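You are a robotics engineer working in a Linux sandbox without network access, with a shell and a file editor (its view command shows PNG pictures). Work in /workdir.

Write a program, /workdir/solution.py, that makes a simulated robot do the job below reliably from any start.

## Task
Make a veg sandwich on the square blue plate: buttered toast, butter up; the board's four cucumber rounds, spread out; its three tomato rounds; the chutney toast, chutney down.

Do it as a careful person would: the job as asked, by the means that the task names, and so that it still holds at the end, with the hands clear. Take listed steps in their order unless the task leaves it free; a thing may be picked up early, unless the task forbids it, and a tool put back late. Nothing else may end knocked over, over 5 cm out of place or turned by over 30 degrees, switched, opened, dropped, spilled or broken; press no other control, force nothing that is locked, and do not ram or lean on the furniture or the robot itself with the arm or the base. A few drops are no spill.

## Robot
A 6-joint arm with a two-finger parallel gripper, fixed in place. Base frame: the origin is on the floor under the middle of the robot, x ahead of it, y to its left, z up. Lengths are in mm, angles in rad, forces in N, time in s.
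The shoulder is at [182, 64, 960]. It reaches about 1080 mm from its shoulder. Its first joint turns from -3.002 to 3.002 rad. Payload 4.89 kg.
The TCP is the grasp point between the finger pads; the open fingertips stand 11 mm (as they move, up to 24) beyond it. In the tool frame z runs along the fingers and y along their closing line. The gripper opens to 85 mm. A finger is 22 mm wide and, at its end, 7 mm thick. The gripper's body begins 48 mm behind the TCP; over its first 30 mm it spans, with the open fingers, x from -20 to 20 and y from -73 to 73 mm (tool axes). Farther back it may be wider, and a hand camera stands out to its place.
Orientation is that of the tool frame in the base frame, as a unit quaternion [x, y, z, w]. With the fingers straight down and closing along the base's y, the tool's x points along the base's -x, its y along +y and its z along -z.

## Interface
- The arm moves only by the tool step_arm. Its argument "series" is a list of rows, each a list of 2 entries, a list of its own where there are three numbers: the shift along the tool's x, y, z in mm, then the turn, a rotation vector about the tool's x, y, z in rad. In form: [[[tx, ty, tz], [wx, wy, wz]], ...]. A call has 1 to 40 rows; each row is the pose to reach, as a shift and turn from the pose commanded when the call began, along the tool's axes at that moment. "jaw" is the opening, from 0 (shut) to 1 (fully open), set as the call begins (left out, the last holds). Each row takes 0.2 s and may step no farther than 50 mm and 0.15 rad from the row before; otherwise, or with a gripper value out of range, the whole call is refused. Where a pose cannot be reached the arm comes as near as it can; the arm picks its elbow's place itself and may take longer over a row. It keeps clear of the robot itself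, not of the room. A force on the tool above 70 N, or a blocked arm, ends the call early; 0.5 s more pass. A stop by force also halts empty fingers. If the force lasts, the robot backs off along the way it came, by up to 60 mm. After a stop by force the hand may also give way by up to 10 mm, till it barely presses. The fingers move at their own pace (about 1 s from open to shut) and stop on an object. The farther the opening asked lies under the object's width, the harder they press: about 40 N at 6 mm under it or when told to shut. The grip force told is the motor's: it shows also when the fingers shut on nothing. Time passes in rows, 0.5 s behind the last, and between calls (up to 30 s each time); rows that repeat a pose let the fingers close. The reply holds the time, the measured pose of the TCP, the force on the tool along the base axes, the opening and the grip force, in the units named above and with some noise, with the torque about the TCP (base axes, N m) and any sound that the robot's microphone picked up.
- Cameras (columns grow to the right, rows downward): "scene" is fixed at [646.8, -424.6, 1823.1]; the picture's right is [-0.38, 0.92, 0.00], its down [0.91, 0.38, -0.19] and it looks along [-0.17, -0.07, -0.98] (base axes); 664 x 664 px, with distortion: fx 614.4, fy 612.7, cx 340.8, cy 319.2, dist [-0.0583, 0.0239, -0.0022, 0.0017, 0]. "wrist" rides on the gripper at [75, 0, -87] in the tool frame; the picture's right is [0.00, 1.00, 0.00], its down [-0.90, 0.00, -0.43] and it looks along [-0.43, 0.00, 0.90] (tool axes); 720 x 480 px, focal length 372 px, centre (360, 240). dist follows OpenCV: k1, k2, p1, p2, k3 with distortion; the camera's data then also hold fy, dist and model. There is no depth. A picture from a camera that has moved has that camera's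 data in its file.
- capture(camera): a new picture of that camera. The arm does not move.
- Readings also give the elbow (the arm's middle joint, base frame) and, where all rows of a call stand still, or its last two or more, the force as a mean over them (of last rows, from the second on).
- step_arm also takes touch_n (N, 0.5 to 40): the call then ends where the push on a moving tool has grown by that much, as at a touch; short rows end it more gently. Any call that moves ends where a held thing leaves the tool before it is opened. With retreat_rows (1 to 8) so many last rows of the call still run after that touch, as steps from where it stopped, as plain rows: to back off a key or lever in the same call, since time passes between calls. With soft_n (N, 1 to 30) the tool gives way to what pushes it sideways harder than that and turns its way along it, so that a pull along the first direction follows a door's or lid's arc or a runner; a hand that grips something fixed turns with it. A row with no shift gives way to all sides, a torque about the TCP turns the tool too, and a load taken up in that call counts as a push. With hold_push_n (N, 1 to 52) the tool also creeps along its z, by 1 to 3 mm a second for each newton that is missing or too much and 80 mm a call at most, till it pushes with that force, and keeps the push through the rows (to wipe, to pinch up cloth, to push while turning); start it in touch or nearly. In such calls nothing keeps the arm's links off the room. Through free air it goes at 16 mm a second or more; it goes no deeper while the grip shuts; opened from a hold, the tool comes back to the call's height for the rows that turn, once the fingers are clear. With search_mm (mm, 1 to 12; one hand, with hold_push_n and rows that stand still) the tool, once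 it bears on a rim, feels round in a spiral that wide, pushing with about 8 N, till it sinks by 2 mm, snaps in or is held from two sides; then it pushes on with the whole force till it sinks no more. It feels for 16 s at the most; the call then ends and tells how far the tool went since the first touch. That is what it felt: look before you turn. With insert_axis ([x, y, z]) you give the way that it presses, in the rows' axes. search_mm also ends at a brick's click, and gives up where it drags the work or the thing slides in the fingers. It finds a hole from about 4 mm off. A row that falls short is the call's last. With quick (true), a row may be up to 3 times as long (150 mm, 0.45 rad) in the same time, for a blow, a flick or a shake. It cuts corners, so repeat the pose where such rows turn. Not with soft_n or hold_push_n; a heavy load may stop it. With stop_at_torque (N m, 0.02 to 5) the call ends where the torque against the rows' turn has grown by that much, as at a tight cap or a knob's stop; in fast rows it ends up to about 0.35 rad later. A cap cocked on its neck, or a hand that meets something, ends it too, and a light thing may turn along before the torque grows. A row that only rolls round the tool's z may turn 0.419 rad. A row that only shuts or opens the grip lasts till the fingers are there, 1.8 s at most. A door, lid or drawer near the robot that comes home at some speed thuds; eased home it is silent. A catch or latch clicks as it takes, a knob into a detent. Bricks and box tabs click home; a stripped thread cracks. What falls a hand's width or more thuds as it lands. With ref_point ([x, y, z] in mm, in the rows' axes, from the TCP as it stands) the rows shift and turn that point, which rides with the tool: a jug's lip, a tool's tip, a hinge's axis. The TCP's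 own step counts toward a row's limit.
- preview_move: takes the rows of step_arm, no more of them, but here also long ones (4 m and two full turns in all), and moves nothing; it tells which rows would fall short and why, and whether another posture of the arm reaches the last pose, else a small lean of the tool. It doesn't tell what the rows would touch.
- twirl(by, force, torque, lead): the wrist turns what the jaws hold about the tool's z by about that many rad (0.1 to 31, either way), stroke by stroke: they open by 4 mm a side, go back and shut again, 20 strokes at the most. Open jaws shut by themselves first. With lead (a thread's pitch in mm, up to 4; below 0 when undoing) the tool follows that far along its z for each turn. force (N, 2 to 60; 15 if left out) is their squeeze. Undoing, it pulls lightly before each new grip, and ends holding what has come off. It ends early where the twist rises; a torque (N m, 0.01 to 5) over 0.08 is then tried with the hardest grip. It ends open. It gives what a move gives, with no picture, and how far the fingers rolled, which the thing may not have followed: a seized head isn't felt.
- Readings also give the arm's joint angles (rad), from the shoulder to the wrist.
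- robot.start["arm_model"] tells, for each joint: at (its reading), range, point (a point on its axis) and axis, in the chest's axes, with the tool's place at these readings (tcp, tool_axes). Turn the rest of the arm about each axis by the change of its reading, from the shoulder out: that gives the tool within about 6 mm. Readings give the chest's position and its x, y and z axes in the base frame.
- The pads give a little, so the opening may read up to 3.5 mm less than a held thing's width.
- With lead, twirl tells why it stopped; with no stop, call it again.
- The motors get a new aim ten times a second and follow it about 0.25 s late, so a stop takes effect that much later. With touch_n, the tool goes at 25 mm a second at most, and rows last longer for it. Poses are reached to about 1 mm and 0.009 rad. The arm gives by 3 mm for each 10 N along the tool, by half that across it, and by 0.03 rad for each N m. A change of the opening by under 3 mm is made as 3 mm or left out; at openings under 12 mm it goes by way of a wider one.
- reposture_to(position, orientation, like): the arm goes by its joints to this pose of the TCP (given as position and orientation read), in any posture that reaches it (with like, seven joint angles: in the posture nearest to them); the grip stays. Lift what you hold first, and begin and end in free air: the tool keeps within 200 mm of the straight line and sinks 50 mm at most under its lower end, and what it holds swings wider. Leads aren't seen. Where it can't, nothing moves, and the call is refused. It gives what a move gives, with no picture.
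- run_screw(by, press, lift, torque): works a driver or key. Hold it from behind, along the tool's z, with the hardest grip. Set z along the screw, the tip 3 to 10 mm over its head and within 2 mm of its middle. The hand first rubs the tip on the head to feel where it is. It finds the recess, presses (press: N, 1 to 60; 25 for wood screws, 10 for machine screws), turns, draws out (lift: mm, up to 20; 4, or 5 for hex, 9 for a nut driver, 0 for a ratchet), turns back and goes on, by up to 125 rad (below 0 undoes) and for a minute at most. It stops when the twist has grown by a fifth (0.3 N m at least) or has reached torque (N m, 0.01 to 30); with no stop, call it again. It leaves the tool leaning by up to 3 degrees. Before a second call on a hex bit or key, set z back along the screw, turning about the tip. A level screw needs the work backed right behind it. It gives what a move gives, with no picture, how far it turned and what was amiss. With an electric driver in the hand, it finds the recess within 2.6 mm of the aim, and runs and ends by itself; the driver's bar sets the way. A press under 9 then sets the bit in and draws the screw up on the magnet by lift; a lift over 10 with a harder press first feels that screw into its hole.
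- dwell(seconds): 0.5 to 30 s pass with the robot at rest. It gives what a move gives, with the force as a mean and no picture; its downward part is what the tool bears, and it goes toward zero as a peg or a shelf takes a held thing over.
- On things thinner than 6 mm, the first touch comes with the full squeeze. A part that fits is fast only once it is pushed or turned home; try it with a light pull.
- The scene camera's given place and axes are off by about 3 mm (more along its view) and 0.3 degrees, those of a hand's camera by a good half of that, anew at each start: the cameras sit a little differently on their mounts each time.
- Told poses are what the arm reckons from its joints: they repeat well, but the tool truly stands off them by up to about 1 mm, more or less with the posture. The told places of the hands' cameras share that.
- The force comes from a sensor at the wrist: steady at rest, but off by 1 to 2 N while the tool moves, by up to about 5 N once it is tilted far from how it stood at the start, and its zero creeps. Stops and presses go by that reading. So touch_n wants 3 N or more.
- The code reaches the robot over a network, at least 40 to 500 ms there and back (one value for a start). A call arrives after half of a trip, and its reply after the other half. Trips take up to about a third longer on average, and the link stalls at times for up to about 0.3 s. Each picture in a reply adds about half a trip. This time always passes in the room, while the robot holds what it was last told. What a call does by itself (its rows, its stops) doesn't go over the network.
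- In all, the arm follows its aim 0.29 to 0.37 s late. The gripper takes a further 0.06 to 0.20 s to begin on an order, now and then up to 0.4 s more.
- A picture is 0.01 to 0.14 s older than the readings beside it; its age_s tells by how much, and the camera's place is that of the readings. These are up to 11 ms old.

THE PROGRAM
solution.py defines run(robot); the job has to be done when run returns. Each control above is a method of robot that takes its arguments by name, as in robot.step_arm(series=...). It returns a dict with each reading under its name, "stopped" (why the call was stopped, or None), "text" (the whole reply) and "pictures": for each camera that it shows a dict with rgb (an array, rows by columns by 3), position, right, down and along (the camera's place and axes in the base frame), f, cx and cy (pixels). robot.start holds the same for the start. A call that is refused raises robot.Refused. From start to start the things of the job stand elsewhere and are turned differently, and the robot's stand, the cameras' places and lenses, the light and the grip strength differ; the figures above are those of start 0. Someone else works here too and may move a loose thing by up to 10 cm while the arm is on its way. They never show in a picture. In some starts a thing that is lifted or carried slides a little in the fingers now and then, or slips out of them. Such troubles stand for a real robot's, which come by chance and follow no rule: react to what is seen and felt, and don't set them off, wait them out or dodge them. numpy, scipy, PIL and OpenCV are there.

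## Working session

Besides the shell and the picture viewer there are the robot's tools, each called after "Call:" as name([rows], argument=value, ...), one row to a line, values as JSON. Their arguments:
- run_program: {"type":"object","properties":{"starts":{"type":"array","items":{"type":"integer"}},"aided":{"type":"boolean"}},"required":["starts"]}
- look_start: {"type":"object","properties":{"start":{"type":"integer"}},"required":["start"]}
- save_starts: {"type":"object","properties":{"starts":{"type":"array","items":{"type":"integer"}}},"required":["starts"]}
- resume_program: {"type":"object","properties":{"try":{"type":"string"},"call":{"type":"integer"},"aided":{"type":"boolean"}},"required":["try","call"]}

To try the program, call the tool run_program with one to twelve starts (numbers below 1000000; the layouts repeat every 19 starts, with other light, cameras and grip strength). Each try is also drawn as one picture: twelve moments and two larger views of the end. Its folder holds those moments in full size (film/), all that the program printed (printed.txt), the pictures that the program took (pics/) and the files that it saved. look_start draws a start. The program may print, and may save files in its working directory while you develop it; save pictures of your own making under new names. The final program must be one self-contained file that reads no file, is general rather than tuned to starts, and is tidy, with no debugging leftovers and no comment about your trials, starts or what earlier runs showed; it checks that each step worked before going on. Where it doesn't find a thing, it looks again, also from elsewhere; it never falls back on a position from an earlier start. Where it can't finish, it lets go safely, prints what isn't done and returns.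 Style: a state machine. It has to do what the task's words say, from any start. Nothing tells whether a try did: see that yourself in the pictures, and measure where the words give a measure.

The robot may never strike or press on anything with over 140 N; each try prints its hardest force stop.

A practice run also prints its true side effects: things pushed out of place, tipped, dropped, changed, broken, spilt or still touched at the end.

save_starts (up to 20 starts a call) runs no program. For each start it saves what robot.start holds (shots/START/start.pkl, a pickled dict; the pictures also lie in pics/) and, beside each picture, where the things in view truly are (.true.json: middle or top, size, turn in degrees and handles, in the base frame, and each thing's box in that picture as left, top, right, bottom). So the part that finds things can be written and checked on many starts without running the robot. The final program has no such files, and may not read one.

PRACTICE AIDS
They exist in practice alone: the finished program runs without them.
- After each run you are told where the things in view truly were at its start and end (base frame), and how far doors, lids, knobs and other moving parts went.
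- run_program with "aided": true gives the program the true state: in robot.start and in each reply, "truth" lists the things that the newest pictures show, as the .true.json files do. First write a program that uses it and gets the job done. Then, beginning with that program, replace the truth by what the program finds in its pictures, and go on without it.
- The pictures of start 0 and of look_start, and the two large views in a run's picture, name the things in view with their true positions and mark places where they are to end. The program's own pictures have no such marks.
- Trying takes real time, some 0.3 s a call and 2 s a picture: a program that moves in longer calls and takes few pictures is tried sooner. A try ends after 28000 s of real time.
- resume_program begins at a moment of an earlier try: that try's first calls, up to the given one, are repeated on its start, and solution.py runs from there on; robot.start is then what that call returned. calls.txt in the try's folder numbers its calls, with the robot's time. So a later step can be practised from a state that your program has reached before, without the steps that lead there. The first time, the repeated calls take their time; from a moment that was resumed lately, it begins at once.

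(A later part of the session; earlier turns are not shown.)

```bash
cd /workdir && ls dev && wc -l dev/p*.py && cat dev/build.sh && cat dev/ed.py
```

```text
build.sh
e_round.py
e_scene.py
ed.py
explore_base.py
held.pkl
lint.py
off.py
p1_arm.py
p2_view.py
p3_fit.py
p4_find.py
p5_room.py
p6_job.py
t_collect.py
t_jaw.py
t_jaw2.py
t_main.py
t_margin.py
t_pinch.py
t_pinch2.py
t_squeeze.py
t_toast.py
  281 dev/p1_arm.py
   63 dev/p2_view.py
  199 dev/p3_fit.py
  152 dev/p4_find.py
  283 dev/p5_room.py
  559 dev/p6_job.py
 1537 total
#!/bin/bash
# usage: build.sh [test file]   (without a test file: all parts)
cd /workdir
python3 - "$@" <<'PY'
import sys,glob
parts=sorted(glob.glob('dev/p[0-9]_*.py'))
if len(sys.argv)>1:
    keep=sys.argv[2] if len(sys.argv)>2 else '123456789'
    parts=[p for p in parts if p[5] in keep]+[sys.argv[1]]
open('solution.py','w').write('\n\n\n'.join(open(p).read().strip('\n') for p in parts)+'\n')
PY
python3 -c "import ast;ast.parse(open('/workdir/solution.py').read())" && wc -l solution.py
import os; os.chdir('/workdir/dev')
import glob
def F(n): return glob.glob(f'/workdir/dev/p{n}_*.py')[0] if isinstance(n,int) else n
def sub(f,a,b,n=1):
    f=F(f); s=open(f).read(); assert s.count(a)>=1,(f,a); open(f,'w').write(s.replace(a,b) if n==0 else s.replace(a,b,n))
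def between(f,a,b,new):
    f=F(f); s=open(f).read(); i=s.index(a); j=s.index(b,i+1) if b else len(s); open(f,'w').write(s[:i]+new+s[j:])
```

```bash
cd /workdir && cat dev/p6_job.py
```

```text
# ------------------------------------------------------------------- the job

BUTTERED, CHUTNEY = "buttered toast", "chutney toast"
STEPS = [BUTTERED] + [CUCUMBER.name] * 4 + [TOMATO.name] * 3 + [CHUTNEY]
SLOPES = {BUTTERED: (0.49, 0.66), CHUTNEY: (0.33, 0.56)}
# Where the rounds go, from the middle of the toast: forward (the way the toasts are laid) and to the left.
SPOTS = {CUCUMBER: ((25, 25), (25, -25), (-25, 25), (-25, -25)),
         TOMATO: ((13.5, 23.8), (13.5, -23.8), (-27.5, 0))}


class State(Enum):
    FIND_PLATE = auto()
    SURVEY = auto()
    CALIBRATE = auto()
    CHOOSE = auto()
    FREE_PLATE = auto()
    TAKE_TOAST = auto()
    LAY_TOAST = auto()
    CHECK_TOAST = auto()
    TAKE_ROUND = auto()
    LAY_ROUND = auto()
    CHECK_ROUND = auto()
    RECOVER = auto()
    END = auto()


@dataclass
class Hold:
    """What the fingers hold, in tool axes, and the pose in which they took it."""

    slab: Slab
    p: np.ndarray
    R: np.ndarray

    @property
    def points(self):
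        return toast_points() if self.slab.kind is TOAST else self.slab.middle + [[0, 0, 12]]


@dataclass
class Approach:
    """How a toast is laid: across which side of the plate, how far askew, and how much steeper than usual."""

    side: float
    skew: float = 0.0
    steeper: float = 0.0


class Sandwich:
    """One method for each state; it returns the next state or raises Trouble."""

    PATIENCE = 7

    def __init__(self, robot):
        self.robot, self.arm, self.room = robot, Arm(robot), None
        self.calibrated = False
        self.approach = Approach(0.0)
        self.hold = self.unchecked = self.plate_home = None
        self.troubles, self.mistaken, self.tried_grips = [], [], []

    def run(self):
        state, progress = State.FIND_PLATE, 0
        while state is not State.END:
            try:
                state = getattr(self, state.name.lower())()
            except (Trouble, self.robot.Refused) as trouble:
                self.troubles.append(str(trouble))
                state = State.RECOVER if len(self.troubles) < self.PATIENCE else State.END
            if self.done > progress:
                self.troubles, progress = [], self.done
        self.withdraw()
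        if self.done < len(STEPS):
            print(f"Not done: {', '.join(STEPS[self.done:])}. The last trouble: {self.troubles[-1]}.")

    # ---- what is done and what is next

    @property
    def done(self):
        return len(self.room.stack) - bool(self.unchecked) if self.room else 0

    @property
    def step(self):
        return STEPS[self.done]

    def laid(self, kind):
        return [slab for slab in self.room.stack if slab.kind is kind]

    def wanted(self, kind):
        return len(SPOTS[kind]) - len(self.laid(kind))

    def forward(self, approach=None):
        """The way in which toasts are laid, square to the plate or to the toast on it."""
        base = self.room.stack[0] if self.room.stack else self.room.plate
        wish = bearing(self.room.plate.R[:, 0]) + (approach or self.approach).side
        return heading(wish + wrap(bearing(base.R[:, 0]) - wish, np.pi / 2))

    def laying(self, name, up, approach=None):
        approach = approach or self.approach
        forward = yawed(approach.skew) @ self.forward(approach)
        return plan_laying(self.floor(name), forward, up, np.add(SLOPES[name], approach.steeper))

    def floor(self, step):
        """The middle of the surface on which a step's thing comes to lie."""
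        if step == BUTTERED:
            return self.room.plate.top - UP * PLATE_DEPTH
        return self.room.stack[0].top + UP * sum(kind.thick for kind in SPOTS if STEPS.index(kind.name) < STEPS.index(step))

    def free_spot(self, kind):
        """The next spot for a round, moved aside where the rounds laid so far crowd it."""
        forward, taken = self.forward(), [slab.top for slab in self.laid(kind)]
        spots = self.floor(kind.name) + np.array(SPOTS[kind]) @ [forward, np.cross(UP, forward)]
        spot = max(spots, key=lambda spot: min([36.0] + [apart(spot, place) for place in taken]))
        for place in taken * 3:
            spot = spot + unit(level(spot - place)) * np.clip(kind.width + 2.5 - apart(spot, place), 0, 2.5)
        return spot

    # ---- moving and looking

    def travel(self, p, R, gap=None, via=()):
        """Goes to a pose along the lowest way that clears everything, and on through further poses."""
        arm, relief = self.arm, self.room.rough_relief()
        points = np.vstack([hand_points(max(arm.gap, gap or 0)), self.hold.points if self.hold else np.empty((0, 3))])

        def raised(place, axes, height):
            place = place + UP * max(0, height - place[2])
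            for _ in range(10):
                if not arm.kin.reaches(place, axes, spare=2):
                    place = place - 8 * unit(level(place - arm.kin.base))
            return place, axes

        for height in min(arm.p[2], p[2]) + np.arange(0, 301, 15):
            ends = raised(arm.p, arm.R, height), raised(p, R, height)
            places, axes = (np.array(part) for part in zip(*arm.path(*ends, shift=15)))
            if relief.clearance(places, axes, points).min() > 15:
                break
        corners = [end for end, given in zip(ends, (arm.p, p)) if end[0][2] > given[2] + 1]
        self.go([*corners, (p, R), *via], gap=gap, shift=25 if self.hold else 40)

    def go(self, poses, **how):
        stopped = self.arm.through(poses, **how)
        if stopped or np.linalg.norm(self.arm.p - poses[-1][0]) > 4:
            raise Trouble(f"the arm did not get where it should ({self.arm.stopped or 'out of reach'})")

    def look(self, target, distance, baseline, again=0, **how):
        """Two pictures of a target from either side; after each trouble, and each time again, from elsewhere."""
        again += len(self.troubles)
        facing = unit(UP + 0.4 * heading(2.4 * again) * (again > 0))
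        places, R = plan_look(self.arm, self.room, target, distance, baseline, facing, **how)
        views = []
        for place in places:
            self.travel(place, R, gap=FULL_GAP)
            views.append(self.arm.picture())
        return views

    def measure_plate(self, views):
        """The plate with its height and its tilt, as a pair of pictures shows them."""
        last = self.room.plate
        guesses = [last] + find_boxes(views, PLATE, plate_blue, last.top, 260, last.top[2])[:1]
        fits = [fit(views, fit(views, guess, 20.0, (30, 30, 30)), 6.0, tilt=0.1) for guess in guesses]
        plate = max(fits, key=lambda found: found.score)
        self.note(plate=plate)
        if plate.score < 0.5:
            raise Trouble("the plate is not where it was seen")
        return levelled(plate) if plate.tilt < 0.035 or self.room.stack else plate

    def track_plate(self, views, in_sight=0.6):
        """Follows the plate, which may have been moved since it was last seen."""
        plate = self.room.plate
        found = fit(views, plate, 4.0, (5, 5, 0), spin=0.03, in_sight=in_sight)
        if found.score < 0.6:
            guesses = find_boxes(views, PLATE, plate_blue, plate.top, 260, plate.top[2])
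            fits = [fit(views, guess, 8.0, (10, 10, 0), in_sight=in_sight) for guess in guesses[:2]]
            found = max(fits + [found], key=lambda other: other.score)
        self.note(plate=found)
        if found.score < 0.5:
            raise Trouble("the plate is not where it was seen")
        self.room.move_plate(found)

    def let_go(self):
        """Puts back what the fingers still hold, opens them and backs off."""
        arm, hold = self.arm, self.hold
        if hold and arm.holds():
            try:
                if hold.slab.kind is TOAST:
                    self.go([(arm.p + 70 * UP, axes_from(-UP, np.cross(-UP, arm.R[:, 0])))], shift=20)
                self.travel(hold.p - (62 if hold.slab.kind is TOAST else 25) * hold.R[:, 2], hold.R)
                arm.move(hold.p - hold.R[:, 2], hold.R, shift=4, touch=3)
            except Trouble:
                arm.move(arm.p - 150 * UP, shift=5, touch=3)
        self.hold = None
        arm.set_gap(min(FULL_GAP, arm.gap + 8))
        arm.move(arm.p - 35 * arm.R[:, 2] + 10 * UP)

    def withdraw(self):
        if self.room:
            arm = self.arm
            if self.hold or arm.p[2] < self.room.table + 60:
                self.let_go()
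            inward = unit(level(arm.kin.base - self.room.plate.top))
            arm.move(arm.p + UP * max(0, self.room.table + 200 - arm.p[2]) + 30 * inward)

    # ---- states: learning the room

    def find_plate(self):
        arm = self.arm
        for swing in (0.0, 0.6, -1.2):
            if swing:
                p, R = arm.swung(swing)
                arm.move(p + 30 * UP, R)
            for camera in ("scene", "wrist"):
                plate = sight_plate(arm.picture(camera))
                if plate:
                    self.room = Room(plate)
                    return State.SURVEY
        raise Trouble("the blue plate is not to be seen")

    def survey(self):
        views = self.look(self.room.plate.top, 340, 180)
        plate = self.measure_plate(views)
        if self.calibrated:
            self.room.move_plate(plate)
        else:
            self.room = Room(plate)
        room, scene = self.room, self.arm.picture("scene")
        seen = sight_plate(scene)
        if seen:
            scene.place += room.plate.top - seen.top
        boards = find_boxes([scene, *views], BOARD, pale_wood, room.plate.top, 560, room.table + BOARD.thick)
        if not boards:
            raise Trouble("the board is not to be seen")
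        views += self.look(boards[0].top, 410, 220, across=boards[0].R[:, 0])
        room.board = fit(views, boards[0], 10.0, (20, 20, 0))
        if len(room.toasts) + len(self.laid(TOAST)) < 2:
            views += self.find_rack([scene, *views])
        self.list_rounds([scene, *views])
        room.map_clutter(views)
        return State.CHOOSE if self.calibrated else State.CALIBRATE

    def find_rack(self, views):
        """Looks for the toasts where pictures hint at a top crust, then round the plate; tells the new pictures."""
        room, tried = self.room, []
        hints = find_boxes(views, CRUST, crust_orange, room.plate.top, 330, room.table + CRUST_HEIGHT, 0.25)
        around = room.plate.top + 190 * heading(bearing(room.plate.top - room.board.top) + np.array([0, 1.3, -1.3]))
        for place in [hint.top for hint in hints[:1]] + list(around):
            if all(apart(place, other) > 90 for other in tried):
                tried.append(place)
                views = self.look(level(place) + UP * (room.table + CRUST_HEIGHT), 280, 150)
                if self.list_toasts(views, place):
                    return views
        raise Trouble("a toast is not to be seen in the rack")

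    def list_toasts(self, views, middle):
        """Notes the toasts that stand in the rack; tells whether they are all there."""
        room, wanted = self.room, 2 - len(self.laid(TOAST))
        guesses = find_boxes(views, CRUST, crust_orange, middle, 180, room.table + CRUST_HEIGHT, 0.25)
        crusts = [fit(views, guess, 4.0, (5, 5, 2)) for guess in guesses[:wanted + 1]]
        self.note(guesses=[guess.score for guess in guesses[:4]], crusts=crusts)
        room.toasts = [crust for crust in crusts if crust.score > 0.36][:wanted]
        if room.toasts:
            room.place_rack()
        return len(room.toasts) == wanted

    def list_rounds(self, views):
        room = self.room
        room.loose = []
        for kind in SPOTS:
            found = find_rounds(views, kind, (room.plate.top + room.board.top) / 2, 460, room.table + 14)
            for piece in found:
                away = min(room.board.outside(piece.top), room.plate.outside(piece.top))
                piece.score *= float(np.interp(away, [50, 230], [1, 0]))
                if room.rack and room.rack.outside(piece.top) < 25:
                    piece.score *= 0.2
                if any(apart(piece.top, slab.top) < 14 for slab in self.laid(kind) + self.mistaken):
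                    piece.score = 0
            found = sorted((piece for piece in found if piece.score > 0.1), key=lambda piece: -piece.score)
            room.loose += found[:self.wanted(kind)]
        for piece in room.loose:
            if room.on_toast(piece):
                piece.top[2] = self.floor(piece.kind.name)[2] + piece.kind.thick + 2

    def calibrate(self):
        """Learns how the hand camera sits: sees the plate, touches it, and sees it with the hand turned round."""
        arm, room = self.arm, self.room
        room.plate = self.measure_plate(self.look(room.plate.top, 250, 150))
        plates, hands = [room.plate], [arm.R]
        height = room.plate.top[2] + self.feel_plate()
        plates.append(self.measure_plate(self.look(room.plate.top, 250, 150, unlike=hands[0])))
        hands.append(arm.R)
        if apart(plates[0].top, plates[1].top) > 14:
            raise Trouble("the plate has been moved")
        rows = np.vstack([np.column_stack([-R, np.eye(3)[:, :2]]) for R in hands])
        solution = np.linalg.lstsq(rows, np.concatenate([plate.top - UP * height for plate in plates]), rcond=0.2)[0]
        arm.camera_error, room.plate.top = solution[:3], np.r_[solution[3:], height]
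        rise, room.table = room.plate.lowest - room.table, room.plate.lowest
        for slab in room.things()[1:]:
            slab.top = slab.top + UP * rise
        self.calibrated = True
        self.note(error=arm.camera_error, table=room.table, plate=room.plate)
        return State.CHOOSE

    def feel_plate(self):
        """Touches the plate's floor until two touches agree; tells how much higher it is than it looked."""
        arm, plate = self.arm, self.room.plate
        p = plate.top + UP * (tip_reach(RIM_GAP) - PLATE_DEPTH)
        R = orientations(-plate.normal[None], 24)
        R = R[np.argmin(np.where(arm.kin.reaches(p, R), rolling(arm, p, R), np.inf))]
        self.travel(p + 60 * UP, R, gap=RIM_GAP, via=[(p + 9 * UP, R)])
        rises = []
        while len(rises) < 2 or abs(rises[-1] - rises[-2]) > 0.8:
            if len(rises) > 4 or not arm.move(p - 9 * UP, R, shift=2, touch=3):
                raise Trouble("the plate is not at the height where it was seen")
            rises.append(arm.p[2] - p[2])
            self.go([(p + (rises[-1] + 4) * UP, R)])
        self.go([(p + 50 * UP, R)])
        return np.mean(rises[-2:])

    def choose(self):
        if self.unchecked:
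            return self.unchecked
        if self.done == len(STEPS):
            return State.END
        if self.room.plate.tilt > 0.02 and not self.room.stack:
            return State.FREE_PLATE
        return State.TAKE_TOAST if self.step in SLOPES else State.TAKE_ROUND

    def free_plate(self):
        """Draws a plate that rests on a round off it, by no more than leaves it in its place."""
        arm, room = self.arm, self.room
        if self.plate_home is None:
            self.plate_home = room.plate.top
        (p, R), lifted, drawn, down = plan_drag(arm, room, 44 - apart(room.plate.top, self.plate_home))
        self.travel(p + 50 * UP, R, gap=RIM_GAP, via=[(p + 8 * UP, R)])
        if arm.move(p - 2 * UP, R, shift=2, touch=3) and arm.p[2] > p[2] + 1.5:
            raise Trouble("the fingers met something on their way to the plate's rim")
        self.go([(arm.p + 0.5 * UP, R)])
        arm.set_gap(PLATE_RIM - 3)
        self.note(gap=arm.gap, grip=arm.grip, off=arm.p - p, force=arm.force)
        if arm.grip < 5 or arm.gap > PLATE_RIM + 3:
            raise Trouble("the fingers did not find the plate's rim")
        self.go([lifted, drawn], shift=4, touch=15)
        self.note(gap=arm.gap, grip=arm.grip, force=arm.force)
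        arm.move(*down, shift=2, touch=6)
        self.note(gap=arm.gap, grip=arm.grip, force=arm.force)
        arm.set_gap(RIM_GAP)
        self.go([(arm.p + 50 * UP, arm.R)])
        room.move_plate(levelled(replace(room.plate, top=room.plate.top + down[0] - p)))
        return State.SURVEY

    def recover(self):
        if not self.room:
            return State.FIND_PLATE
        self.let_go()
        return State.SURVEY

    # ---- states: the toasts

    def take_toast(self):
        arm, room, name = self.arm, self.room, self.step
        crust, spread = self.find_toast(name)
        p = crust.top + UP * (tip_reach(TOAST_GAP) - GRIP_DEPTH)
        R, up = self.choose_laying(name, p, spread)
        self.travel(p + 45 * UP, R, gap=32.0)
        seen = fit([arm.picture()], crust, 4.0, (4, 4, 0), spin=0.05)
        self.note(above=seen)
        if seen.score < 0.25:
            raise Trouble(f"the {name} is not where it was seen")
        self.go([(p, R)], shift=5, touch=4)
        if not arm.pinch(TOAST.thick + 0.6, TOAST.thick - 2.4, TOAST.squeeze):
            raise Trouble(f"the fingers did not find the {name}")
        room.toasts = [other for other in room.toasts if other is not crust]
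        self.hold = Hold(toast_in_hand(up), p, R)
        self.go([(p + 62 * UP, R)], shift=12)
        return State.LAY_TOAST

    def find_toast(self, name):
        """The top crust of a toast in the rack, and the way that its spread faces."""
        room = self.room
        middle = np.mean([crust.top for crust in room.toasts], axis=0)
        views = self.look(middle - 30 * UP, 230, 230, across=room.toasts[0].R[:, 1])
        if not self.list_toasts(views, middle) or apart(np.mean([crust.top for crust in room.toasts], 0), middle) > 25:
            raise Trouble("the toasts are not where they were seen")
        for crust in room.toasts:
            green, mottle = upright_signs(views, crust)
            self.note(crust=crust, green=green, mottle=mottle * 100)
            if (np.ptp(green) > 0.1 and green.max() > 0) == (name == CHUTNEY):
                face = np.argmax(green) if name == CHUTNEY else np.argmin(mottle)
                return crust, crust.R[:, 1] * (1 - 2 * face)
        room.toasts = []
        raise Trouble(f"the {name} is not in the rack")

    def choose_laying(self, name, p, spread):
        """Settles from where a toast is laid; tells the hand's axes at the rack, and whether its y then points up."""
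        arm, room = self.arm, self.room
        outward = unit(level(room.plate.top - arm.kin.base))
        reliefs = room.relief(room.plate.top, 420, 2.0, 6.0), room.rough_relief()
        options = []
        for way, *how in itertools.product((-1, 1), np.arange(4) * np.pi / 2, (0, -0.14, 0.14, -0.28, 0.28), (0, 0.1)):
            R, up, approach = axes_from(-UP, spread * way), way if name == BUTTERED else -way, Approach(*how)
            poses = self.laying(name, up, approach)
            clearance = laying_clearance(arm, reliefs, poses)
            if arm.kin.reaches(p, R) and clearance > -3:
                merit = (min(clearance, 3) + 2 * self.forward(approach) @ outward - 0.1 * rolling(arm, p, R)
                         + 3 * (name == CHUTNEY and approach.side == self.approach.side)
                         - 60 * abs(approach.skew) - 60 * approach.steeper)
                options.append((merit, approach, R, up, poses))
        for _, approach, R, up, poses in sorted(options, key=lambda option: -option[0]):
            if arm.allows(poses):
                self.note(approach=approach, options=len(options), plain=[o[1].side for o in options if not o[1].skew and not o[1].steeper])
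                self.approach = approach
                return R, up
        raise Trouble(f"there is no room to lay the {name}")

    def lay_toast(self):
        arm, name = self.arm, self.step
        up = np.sign(self.hold.slab.normal[1])
        *tilting, _, _, _ = self.laying(name, up)
        self.travel(*tilting[0], via=tilting[1:])
        for _ in range(3):
            self.track_plate([arm.picture()], in_sight=0.3)
            *_, over, (p, R), lowered, out = self.laying(name, up)
            if apart(over[0], arm.p) < 8:
                break
            self.go([over], shift=20)
        if not arm.holds():
            raise Trouble(f"the {name} slipped out of the fingers")
        self.go([(p + 10 * UP, R)], shift=20)
        arm.move(p + (1.5 if name == BUTTERED else -3) * UP, R, shift=2.5, touch=3)
        arm.set_gap(TOAST_RELEASE)
        self.note_laid(Slab(TOAST, self.floor(name) + UP * TOAST.thick, yawed(bearing(R[:, 2]))), State.CHECK_TOAST)
        arm.move(*lowered, shift=5, rotation=0.04, touch=4)
        arm.move(*out, shift=4)
        self.go([(out[0] - 30 * unit(level(R[:, 2])) + 70 * UP, out[1])])
        return State.CHECK_TOAST

    def note_laid(self, slab, check):
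        self.room.stack.append(slab)
        self.hold, self.unchecked = None, check

    def check_toast(self):
        room, name = self.room, self.step
        views = self.look(room.stack[-1].top, 260, 150)
        self.track_plate(views)
        expected = room.stack[-1]
        toast = fit(views, expected, 12.0, (15, 15, 3), tilt=0.05)
        patch = toast.top + np.stack(np.meshgrid(*[np.arange(-28, 29)] * 2), -1) @ toast.R[:, :2].T
        self.note(toast=toast, off=toast.top - expected.top, signs=np.array([face_signs(view, patch) for view in views]) * [1, 100])
        room.stack[-1] = levelled(replace(toast, top=level(toast.top) + UP * expected.top[2]))
        self.unchecked = None
        return State.CHOOSE

    # ---- states: the rounds

    def take_round(self):
        arm, room = self.arm, self.room
        choices = [piece for piece in room.loose if piece.kind.name == self.step]
        if not choices:
            raise Trouble(f"a {self.step} is not to be seen")
        piece = self.measure_round(max(choices, key=lambda piece: piece.score + room.on_toast(piece)))
        kind = piece.kind
        if len(self.troubles) > 3 and room.on_toast(piece, 10) and (kind is TOMATO or piece.tilt < 0.1):
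            room.stack.append(room.loose.pop())
            return State.CHOOSE
        for _ in range(3):
            p, R, gap = plan_grip(arm, room, piece, self.tried_grips)
            self.travel(p - 40 * R[:, 2], R, gap=gap, via=[(p - 12 * R[:, 2], R)])
            seen = fit([arm.picture()], piece, 6.0, (6, 6, 0), in_sight=0.4)
            self.note(seen=seen, moved=seen.top - piece.top, rim=(piece.middle - p) @ R, normal=piece.normal @ R)
            if seen.score < 0.25:
                raise Trouble(f"a {kind.name} is not where it was seen")
            if apart(seen.top, piece.top) < 2.5:
                break
            piece.top = seen.top
            self.go([(p - 40 * R[:, 2], R)])
        self.tried_grips.append(R[:, 1])
        if arm.move(p, R, shift=2.5, touch=3.5):
            self.note(touched=arm.p - p)
            if np.linalg.norm(arm.p - p) > 3:
                raise Trouble(f"the fingers met something on their way to a {kind.name}")
            arm.move(arm.p - 1.2 * R[:, 2], R)
        if not arm.pinch(kind.width + 1.6, kind.width - 4.5, kind.squeeze):
            self.note(missed=fit([arm.picture()], piece, 10.0, (10, 10, 0), in_sight=0.4))
            raise Trouble(f"the fingers did not find a {kind.name}")
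        self.hold = Hold(Slab(kind, (piece.top - arm.p) @ arm.R * [1, 0, 1], arm.R.T @ piece.R), arm.p, arm.R)
        self.note(gap=arm.gap, grip=arm.grip, lean=np.degrees(angle_between(R[:, 2], -UP)), held=self.hold.slab)
        room.loose = [other for other in room.loose if other is not piece]
        self.go([(p - 30 * R[:, 2], R)], shift=10)
        return State.LAY_ROUND

    def measure_round(self, guess):
        """Looks closely at a round, from other sides too if need be, and at what lies next to it."""
        room, views, piece = self.room, [], guess
        for again in range(3):
            pair = self.look(guess.top, 185, 130, again)
            views += pair
            near = [other for other in find_rounds(views, guess.kind, guess.top, 60, guess.top[2]) if other.score > 0.25
                    and all(apart(other.top, slab.top) > 14 for slab in self.laid(guess.kind))]
            piece = fit_round(pair, min(near or [guess], key=lambda other: apart(other.top, guess.top)))
            self.note(piece=piece)
            if piece.score > 0.5 or not near:
                break
        if piece.score < 0.35:
            self.mistaken.append(guess)
            raise Trouble(f"a {guess.kind.name} is not where it was seen")
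        others = [other for other in room.loose if other is not guess and apart(other.top, piece.top) > 14]
        for index, other in enumerate(others):
            if apart(other.top, piece.top) < 75:
                others[index] = max(fit_round(views, other), replace(other, score=0.35), key=lambda slab: slab.score)
        room.board = fit(views, room.board, 4.0, (3, 3, 0), spin=0.01)
        room.loose = others + [room.rested(piece)]
        self.note(rested=room.loose[-1])
        return room.loose[-1]

    def lay_round(self):
        arm, room, hold = self.arm, self.room, self.hold
        kind = hold.slab.kind
        p, R = plan_release(arm, room, hold.slab, self.free_spot(kind))
        for _ in range(3):
            self.travel(p + 40 * UP, R)
            view = arm.picture()
            seen = fit_held(view, hold.slab, arm.p, arm.R, arm.gap)
            self.note(seen=Slab(kind, arm.p + arm.R @ seen.top, arm.R @ seen.R, seen.score), slid=seen.top - hold.slab.top, grip=arm.grip)
            if seen.score < 0.6 and not arm.holds():
                raise Trouble(f"a {kind.name} slipped out of the fingers")
            if seen.score > 0.35:
                hold.slab = replace(seen, top=seen.top * [1, 0, 1])
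            view.hide(arm.p + (seen.top + outline(kind)[0] * 1.1 @ seen.R[:, :2].T) @ arm.R.T)
            self.track_plate([view], in_sight=0.25)
            spot = self.free_spot(kind)
            p, R = plan_release(arm, room, hold.slab, spot)
            if apart(p, arm.p) < 10:
                break
        self.go([(p + 25 * UP, R), (p + 8 * UP, R)], shift=15)
        arm.move(p, R, shift=2.5, touch=3)
        arm.set_gap(arm.gap + 6)
        self.note_laid(Slab(kind, spot + UP * kind.thick), State.CHECK_ROUND)
        self.go([(arm.p + 30 * UP, R)], shift=15)
        return State.CHECK_ROUND

    def check_round(self):
        room = self.room
        views = self.look(self.floor(self.step), 230, 130)
        self.track_plate(views)
        expected = room.stack.pop()
        self.unchecked, self.tried_grips = None, []
        found = fit_round(views, expected)
        self.note(found=found, off=found.top - expected.top, flat=fit(views, expected, 5.0, (5, 5, 1.5)))
        if found.score < 0.45:
            found = fit(views, expected, 5.0, (5, 5, 1.5))
        if found.score < 0.45 or apart(found.top, expected.top) > 9 or found.tilt > 0.22:
            raise Trouble(f"a {expected.kind.name} did not come to lie where it should")
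        room.stack.append(room.rested(found))
        return State.CHOOSE

    def note(self, **what):
        pass


def run(robot):
    Sandwich(robot).run()
```

```bash
cd /workdir && cat dev/p1_arm.py dev/p2_view.py
```

```text
import itertools
import re
from dataclasses import dataclass, field, replace
from enum import Enum, auto

import cv2
import numpy as np
from scipy import ndimage, optimize
from scipy.spatial.transform import Rotation

UP = np.array([0.0, 0.0, 1.0])

# The hand, in tool axes (mm).
FULL_GAP = 85.0
FINGER_WIDTH = 22.0
FINGER_THICK = 7.0
JAW_STROKE = 4.5
CAMERA_PLACE = np.array([75.0, 0.0, -87.0])


class Trouble(Exception):
    """A step did not work."""


# ------------------------------------------------------------------ geometry

def unit(v):
    v = np.asarray(v, float)
    return v / np.linalg.norm(v, axis=-1, keepdims=True)


def heading(angle):
    angle = np.asarray(angle, float)
    return np.stack([np.cos(angle), np.sin(angle), np.zeros_like(angle)], axis=-1)


def bearing(v):
    return float(np.arctan2(v[1], v[0]))


def level(v):
    return np.asarray(v, float) * [1.0, 1.0, 0.0]


def apart(a, b):
    return float(np.linalg.norm(level(a - b)))


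def wrap(angle, period=2 * np.pi):
    return (angle + period / 2) % period - period / 2


def angle_between(a, b):
    return np.arccos(np.clip(np.sum(unit(a) * unit(b), axis=-1), -1, 1))


def turn(axis, angle):
    return Rotation.from_rotvec(unit(axis) * angle).as_matrix()


def axes_from(z, y):
    """Axes (as columns) with the given z, and with y as near to the given one as can be."""
    z, y = np.broadcast_arrays(unit(z), np.asarray(y, float))
    x = unit(np.cross(y, z))
    return np.stack([x, np.cross(z, x), z], axis=-1)


def tip_reach(gap):
    """How far the fingertips stand beyond the TCP at an opening."""
    return np.interp(gap, [0, 13, 25, 41, 50, 60, 72, 85], [24.3, 24.3, 24.0, 22.3, 21.0, 18.8, 15.6, 11.0])


def hand_points(gap):
    """Points on the outside of fingers, knuckles, body and camera, in tool axes."""
    tip, half = tip_reach(gap), gap / 2
    outline = [(half + FINGER_THICK, tip, 11), (half + 10, tip - 20, 11), (half + 16, tip - 36, 12),
               (half + 32, tip - 51, 14), (64 + gap / 9, -64 - gap / 4, 20), (45, -150, 45)]
    points = [(sx * w, sy * y, z) for y, z, w in outline for sx in (-1, 1) for sy in (-1, 1)]
    box = [CAMERA_PLACE + corner for corner in itertools.product((-22, 22), (-25, 25), (-30, 12))]
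    return np.vstack([points, box])


# ----------------------------------------------------------------------- arm

class Kinematics:
    """The six-joint arm in closed form, with its lengths taken from the robot's own model."""

    BODY = 245.0

    def __init__(self, start):
        model = start["arm_model"]
        point, axis = np.array(model["point"]), np.array(model["axis"])
        side = axis[1]

        def across(v):
            return np.linalg.norm(v - side * (v @ side))

        self.base = np.array(start["chest position"]) + point[0]
        self.upper = across(point[3] - point[1])
        self.fore = across(point[4] - point[3])
        self.offset = (point[5] - point[0]) @ side
        self.neck = abs((point[6] - point[5]) @ axis[5])
        self.tool = (np.array(model["tcp"]) - point[5]) @ axis[6]
        self.limits = np.delete(np.array(model["range"]), 2, axis=0)

    def solve(self, p, z):
        """The first five joints for TCPs and tool directions, the wrist's middle axis, and the wrist's room."""
        p, z = np.broadcast_arrays(np.asarray(p, float), np.asarray(z, float))
        centre = p - self.tool * z - self.base
        radius = np.maximum(np.hypot(centre[..., 0], centre[..., 1]), self.offset + 1)
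        swing = np.arctan2(centre[..., 1], centre[..., 0]) - np.arcsin(self.offset / radius)
        out, side = heading(swing), heading(swing + np.pi / 2)
        bend = np.arccos(np.clip(np.sum(z * side, -1), -1, 1))
        pitch = np.arctan2(-np.sum(z * out, -1), -z[..., 2]) + np.pi / 2
        neck = np.sin(pitch)[..., None] * out + np.cos(pitch)[..., None] * UP
        wrist = centre - self.neck * neck
        r, h = np.sum(wrist * out, -1), wrist[..., 2]
        span = np.hypot(r, h)
        cosine = (span ** 2 - self.upper ** 2 - self.fore ** 2) / (2 * self.upper * self.fore)
        elbow = np.arccos(np.clip(cosine, -1, 1))
        shoulder = np.arctan2(r, h) - np.arctan2(self.fore * np.sin(elbow), self.upper + self.fore * np.cos(elbow))
        joints = np.stack([swing, shoulder, elbow, shoulder + elbow + np.pi / 2 - pitch, bend], -1)
        return joints, neck, np.minimum(self.upper + self.fore - span, r + np.maximum(h, 0) - self.BODY)

    def roll(self, p, R):
        """The last joint's angle for poses."""
        z, x = R[..., 2], R[..., 0]
        neck = self.solve(p, z)[1]
        return np.arctan2(-np.sum(x * np.cross(z, neck), -1), -np.sum(x * neck, -1))

    def rolled(self, p, z, roll):
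        """The tool's axes for a direction and an angle of the last joint."""
        neck = self.solve(p, z)[1]
        roll = np.asarray(roll, float)[..., None]
        x = -neck * np.cos(roll) - np.cross(z, neck) * np.sin(roll)
        return np.stack([x, np.cross(z, x), np.broadcast_to(z, x.shape)], axis=-1)

    def reaches(self, p, R, spare=6.0):
        """Which poses the arm reaches, clear of its limits and of the wrist's dead point."""
        joints, _, left = self.solve(p, R[..., 2])
        inside = np.all((joints > self.limits[:5, 0] + 0.05) & (joints < self.limits[:5, 1] - 0.05), -1)
        return (inside & (left > spare) & (np.sin(joints[..., 4]) > 0.3)
                & (np.abs(self.roll(p, R)) < self.limits[5, 1] - 0.06))

    def wrist_points(self, p, R):
        """The middles of the wrist's housings."""
        joints, neck, _ = self.solve(p, R[..., 2])
        side = heading(joints[..., 0] + np.pi / 2)
        centre = p - self.tool * R[..., 2]
        first = centre - self.neck * neck
        return np.stack([centre + 70 * R[..., 2], centre, first, first - self.offset * side], axis=-2)


class Arm:
    """Moves the tool along straight lines and keeps the newest readings."""

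    ROW_SHIFT, ROW_TURN, ROWS = 40.0, 0.135, 40

    def __init__(self, robot):
        self.robot = robot
        self.kin = Kinematics(robot.start)
        self.read(robot.start)
        self.asked = self.gap
        self.camera_error = np.zeros(3)
        self.learn_swing()

    def read(self, reply):
        self.p = np.array(reply["position"], float)
        self.R = Rotation.from_quat(reply["orientation"]).as_matrix()
        self.gap = float(reply["finger_gap"])
        self.grip = float(reply["grip_force"])
        self.force = np.array(reply["ft_force"], float)
        self.stopped = reply["stopped"]

    def path(self, start, end, shift=ROW_SHIFT, rotation=ROW_TURN):
        """Poses along a straight line, rolling the way that the last joint allows."""
        (p0, R0), (p1, R1) = start, end
        roll0, roll1 = self.kin.roll(p0, R0), self.kin.roll(p1, R1)
        count = max(1, int(np.ceil(np.linalg.norm(p1 - p0) / shift)))
        while True:
            t = np.linspace(0, 1, count + 1)[:, None]
            p = p0 + t * (p1 - p0)
            R = self.kin.rolled(p, unit(R0[:, 2] + t * (R1[:, 2] - R0[:, 2])), roll0 + t[:, 0] * (roll1 - roll0))
            steps = Rotation.from_matrix(np.swapaxes(R[:-1], 1, 2) @ R[1:]).magnitude()
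            if steps.max() <= rotation or count > 200:
                return list(zip(p[1:], R[1:]))
            count = int(count * steps.max() / rotation) + 1

    def route(self, poses, **steps):
        corners = [(self.p, self.R)] + [(np.asarray(p, float), R) for p, R in poses]
        return sum((self.path(a, b, **steps) for a, b in zip(corners, corners[1:])), [])

    def rows(self, poses):
        return [[(self.R.T @ (p - self.p)).tolist(), Rotation.from_matrix(self.R.T @ R).as_rotvec().tolist()]
                for p, R in poses]

    def first_short(self, poses):
        """Asks the robot which of the poses is the first that it can't reach, if any."""
        short = self.robot.preview_move(series=self.rows(poses)).get("would fall short")
        return int(re.search(r"\d+", short)[0]) - 1 if short else None

    def allows(self, poses):
        try:
            return self.first_short(self.route(poses, shift=200, rotation=0.6)) is None
        except self.robot.Refused:
            return False

    def swung(self, angle):
        """The present pose, swung round the first joint."""
        return self.kin.base + turn(UP, angle) @ (self.p - self.kin.base), turn(UP, angle) @ self.R

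    def learn_swing(self):
        """Narrows the first joint's range to where the arm stays clear of the robot's own stand."""
        now = self.kin.solve(self.p, self.R[:, 2])[0][0]
        for end, sign in enumerate((-1, 1)):
            angles = sign * 0.04 * np.arange(1, self.ROWS + 1)
            short = self.first_short([self.swung(angle) for angle in angles])
            if short is not None:
                self.kin.limits[0, end] = now + angles[short]

    def follow(self, poses, gap=None, touch=None):
        """Runs through poses; tells whether a call was stopped on the way."""
        options = {} if touch is None else {"touch_n": touch}
        if gap is not None and gap != self.asked:
            options["jaw"] = float(np.clip(gap / FULL_GAP, 0, 1))
            self.asked = gap
        for first in range(0, len(poses), self.ROWS):
            self.read(self.robot.step_arm(series=self.rows(poses[first:first + self.ROWS]), **options))
            if self.stopped:
                return True
        return False

    def through(self, poses, gap=None, touch=None, **steps):
        return self.follow(self.route(poses, **steps), gap, touch)

    def move(self, p, R=None, **how):
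        return self.through([(p, self.R if R is None else R)], **how)

    def set_gap(self, gap):
        rows = 1 + int(abs(gap - self.gap) / 20)
        self.follow([(self.p, self.R)] * rows, gap)

    def feel(self, limit):
        """The mean opening and grip force, read until it is clear on which side of limit the force is."""
        gaps, grips = [self.gap], [self.grip]
        while len(grips) < 8:
            self.read(self.robot.dwell(seconds=0.5))
            gaps.append(self.gap)
            grips.append(self.grip)
            if max(grips) < 0.25 or abs(np.mean(grips) - limit) > 0.6 / np.sqrt(len(grips)):
                break
        return np.mean(gaps), np.mean(grips)

    def holds(self):
        return self.feel(0.25)[1] > 0.25

    def pinch(self, widest, narrowest, force):
        """Feels for a soft thing's width and holds it lightly; tells whether there was one.

        The jaws make no small moves, and they crush what is a millimetre wider than the opening asked. So they
        close again and again, each time a little farther, and past the first touch a fainter hold has to do.
        """
        asked, touched = widest, None
        while asked > narrowest:
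            self.set_gap(asked)
            enough = force * (np.interp(touched - asked, [0.1, 0.4], [1, 0.7]) if touched else 1)
            gap, grip = self.feel(enough)
            if grip > enough:
                return True
            self.set_gap(asked + JAW_STROKE)
            if grip > 0.3 and not touched:
                touched, narrowest = asked, asked - 1.15
            asked = asked - 0.12 if touched else min(asked - 0.25, gap - 0.45)
        return False

    def picture(self, camera="wrist"):
        view = View(self.robot.capture(camera=camera)["pictures"][camera])
        if camera == "wrist":
            view.place += self.R @ self.camera_error
            hide_hand(view, self.p, self.R, self.gap)
        return view


# ------------------------------------------------------------------- cameras

class View:
    """A picture with its camera's geometry."""

    def __init__(self, picture):
        self.rgb = np.asarray(picture["rgb"])
        self.place = np.array(picture["position"], float)
        self.axes = np.array([picture["right"], picture["down"], picture["along"]], float)
        self.matrix = np.array([[picture["f"], 0, picture["cx"]],
                                [0, picture.get("fy", picture["f"]), picture["cy"]], [0, 0, 1]], float)
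        self.dist = np.array(picture.get("dist", np.zeros(5)), float)
        self.smooth = cv2.GaussianBlur(self.rgb.astype(np.float32), (0, 0), 0.7)
        self.clear = np.ones(self.rgb.shape[:2], np.uint8)

    def hide(self, points, margin=4):
        """Marks the part of the picture that a convex body covers."""
        hull = cv2.convexHull(np.round(self.project(points)).astype(np.int32))
        cv2.fillConvexPoly(self.clear, hull, 0)
        cv2.polylines(self.clear, [hull], True, 0, 2 * margin)

    def colours(self, points):
        """The colours at a grid of points, and which of the points are in sight."""
        pixels = self.project(points).astype(np.float32)
        return (cv2.remap(self.smooth, pixels, None, cv2.INTER_LINEAR),
                cv2.remap(self.clear, pixels, None, cv2.INTER_NEAREST) > 0)

    def grain(self, point):
        """The size of a pixel at a point."""
        return (point - self.place) @ self.axes[2] / self.matrix[0, 0]

    def project(self, points):
        q = (np.asarray(points, float) - self.place) @ self.axes.T
        depth = np.maximum(q[..., 2], 1.0)
        x, y = np.clip(q[..., 0] / depth, -2, 2), np.clip(q[..., 1] / depth, -2, 2)
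        k1, k2, p1, p2, k3 = self.dist
        r2 = x * x + y * y
        radial = 1 + r2 * (k1 + r2 * (k2 + r2 * k3))
        u = x * radial + 2 * p1 * x * y + p2 * (r2 + 2 * x * x)
        v = y * radial + p1 * (r2 + 2 * y * y) + 2 * p2 * x * y
        return np.stack([u, v], -1) * self.matrix.diagonal()[:2] + self.matrix[:2, 2] - 0.5

    def rays(self, pixels):
        pixels = np.asarray(pixels, float) + 0.5
        xy = cv2.undistortPoints(pixels.reshape(-1, 1, 2), self.matrix, self.dist).reshape(-1, 2)
        return unit(np.column_stack([xy, np.ones(len(xy))]) @ self.axes).reshape(*pixels.shape[:-1], 3)

    def on_plane(self, pixels, height):
        rays = self.rays(pixels)
        return self.place + rays * ((height - self.place[2]) / np.minimum(rays[..., 2:], -0.05))


def hide_hand(view, p, R, gap):
    """Masks the fingers in a picture."""
    tip, half = tip_reach(gap), gap / 2
    sections = [(half, half + FINGER_THICK, tip, 11), (half, half + 13, tip - 38, 12),
                (half - 8, half + 30, tip - 44, 15), (4, 75, -62, 20)]
    for side in (-1, 1):
        for pair in zip(sections, sections[1:]):
            corners = [(x, side * y, z) for inner, outer, z, w in pair for x in (-w, w) for y in (inner, outer)]
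            view.hide(p + np.array(corners) @ R.T)
```

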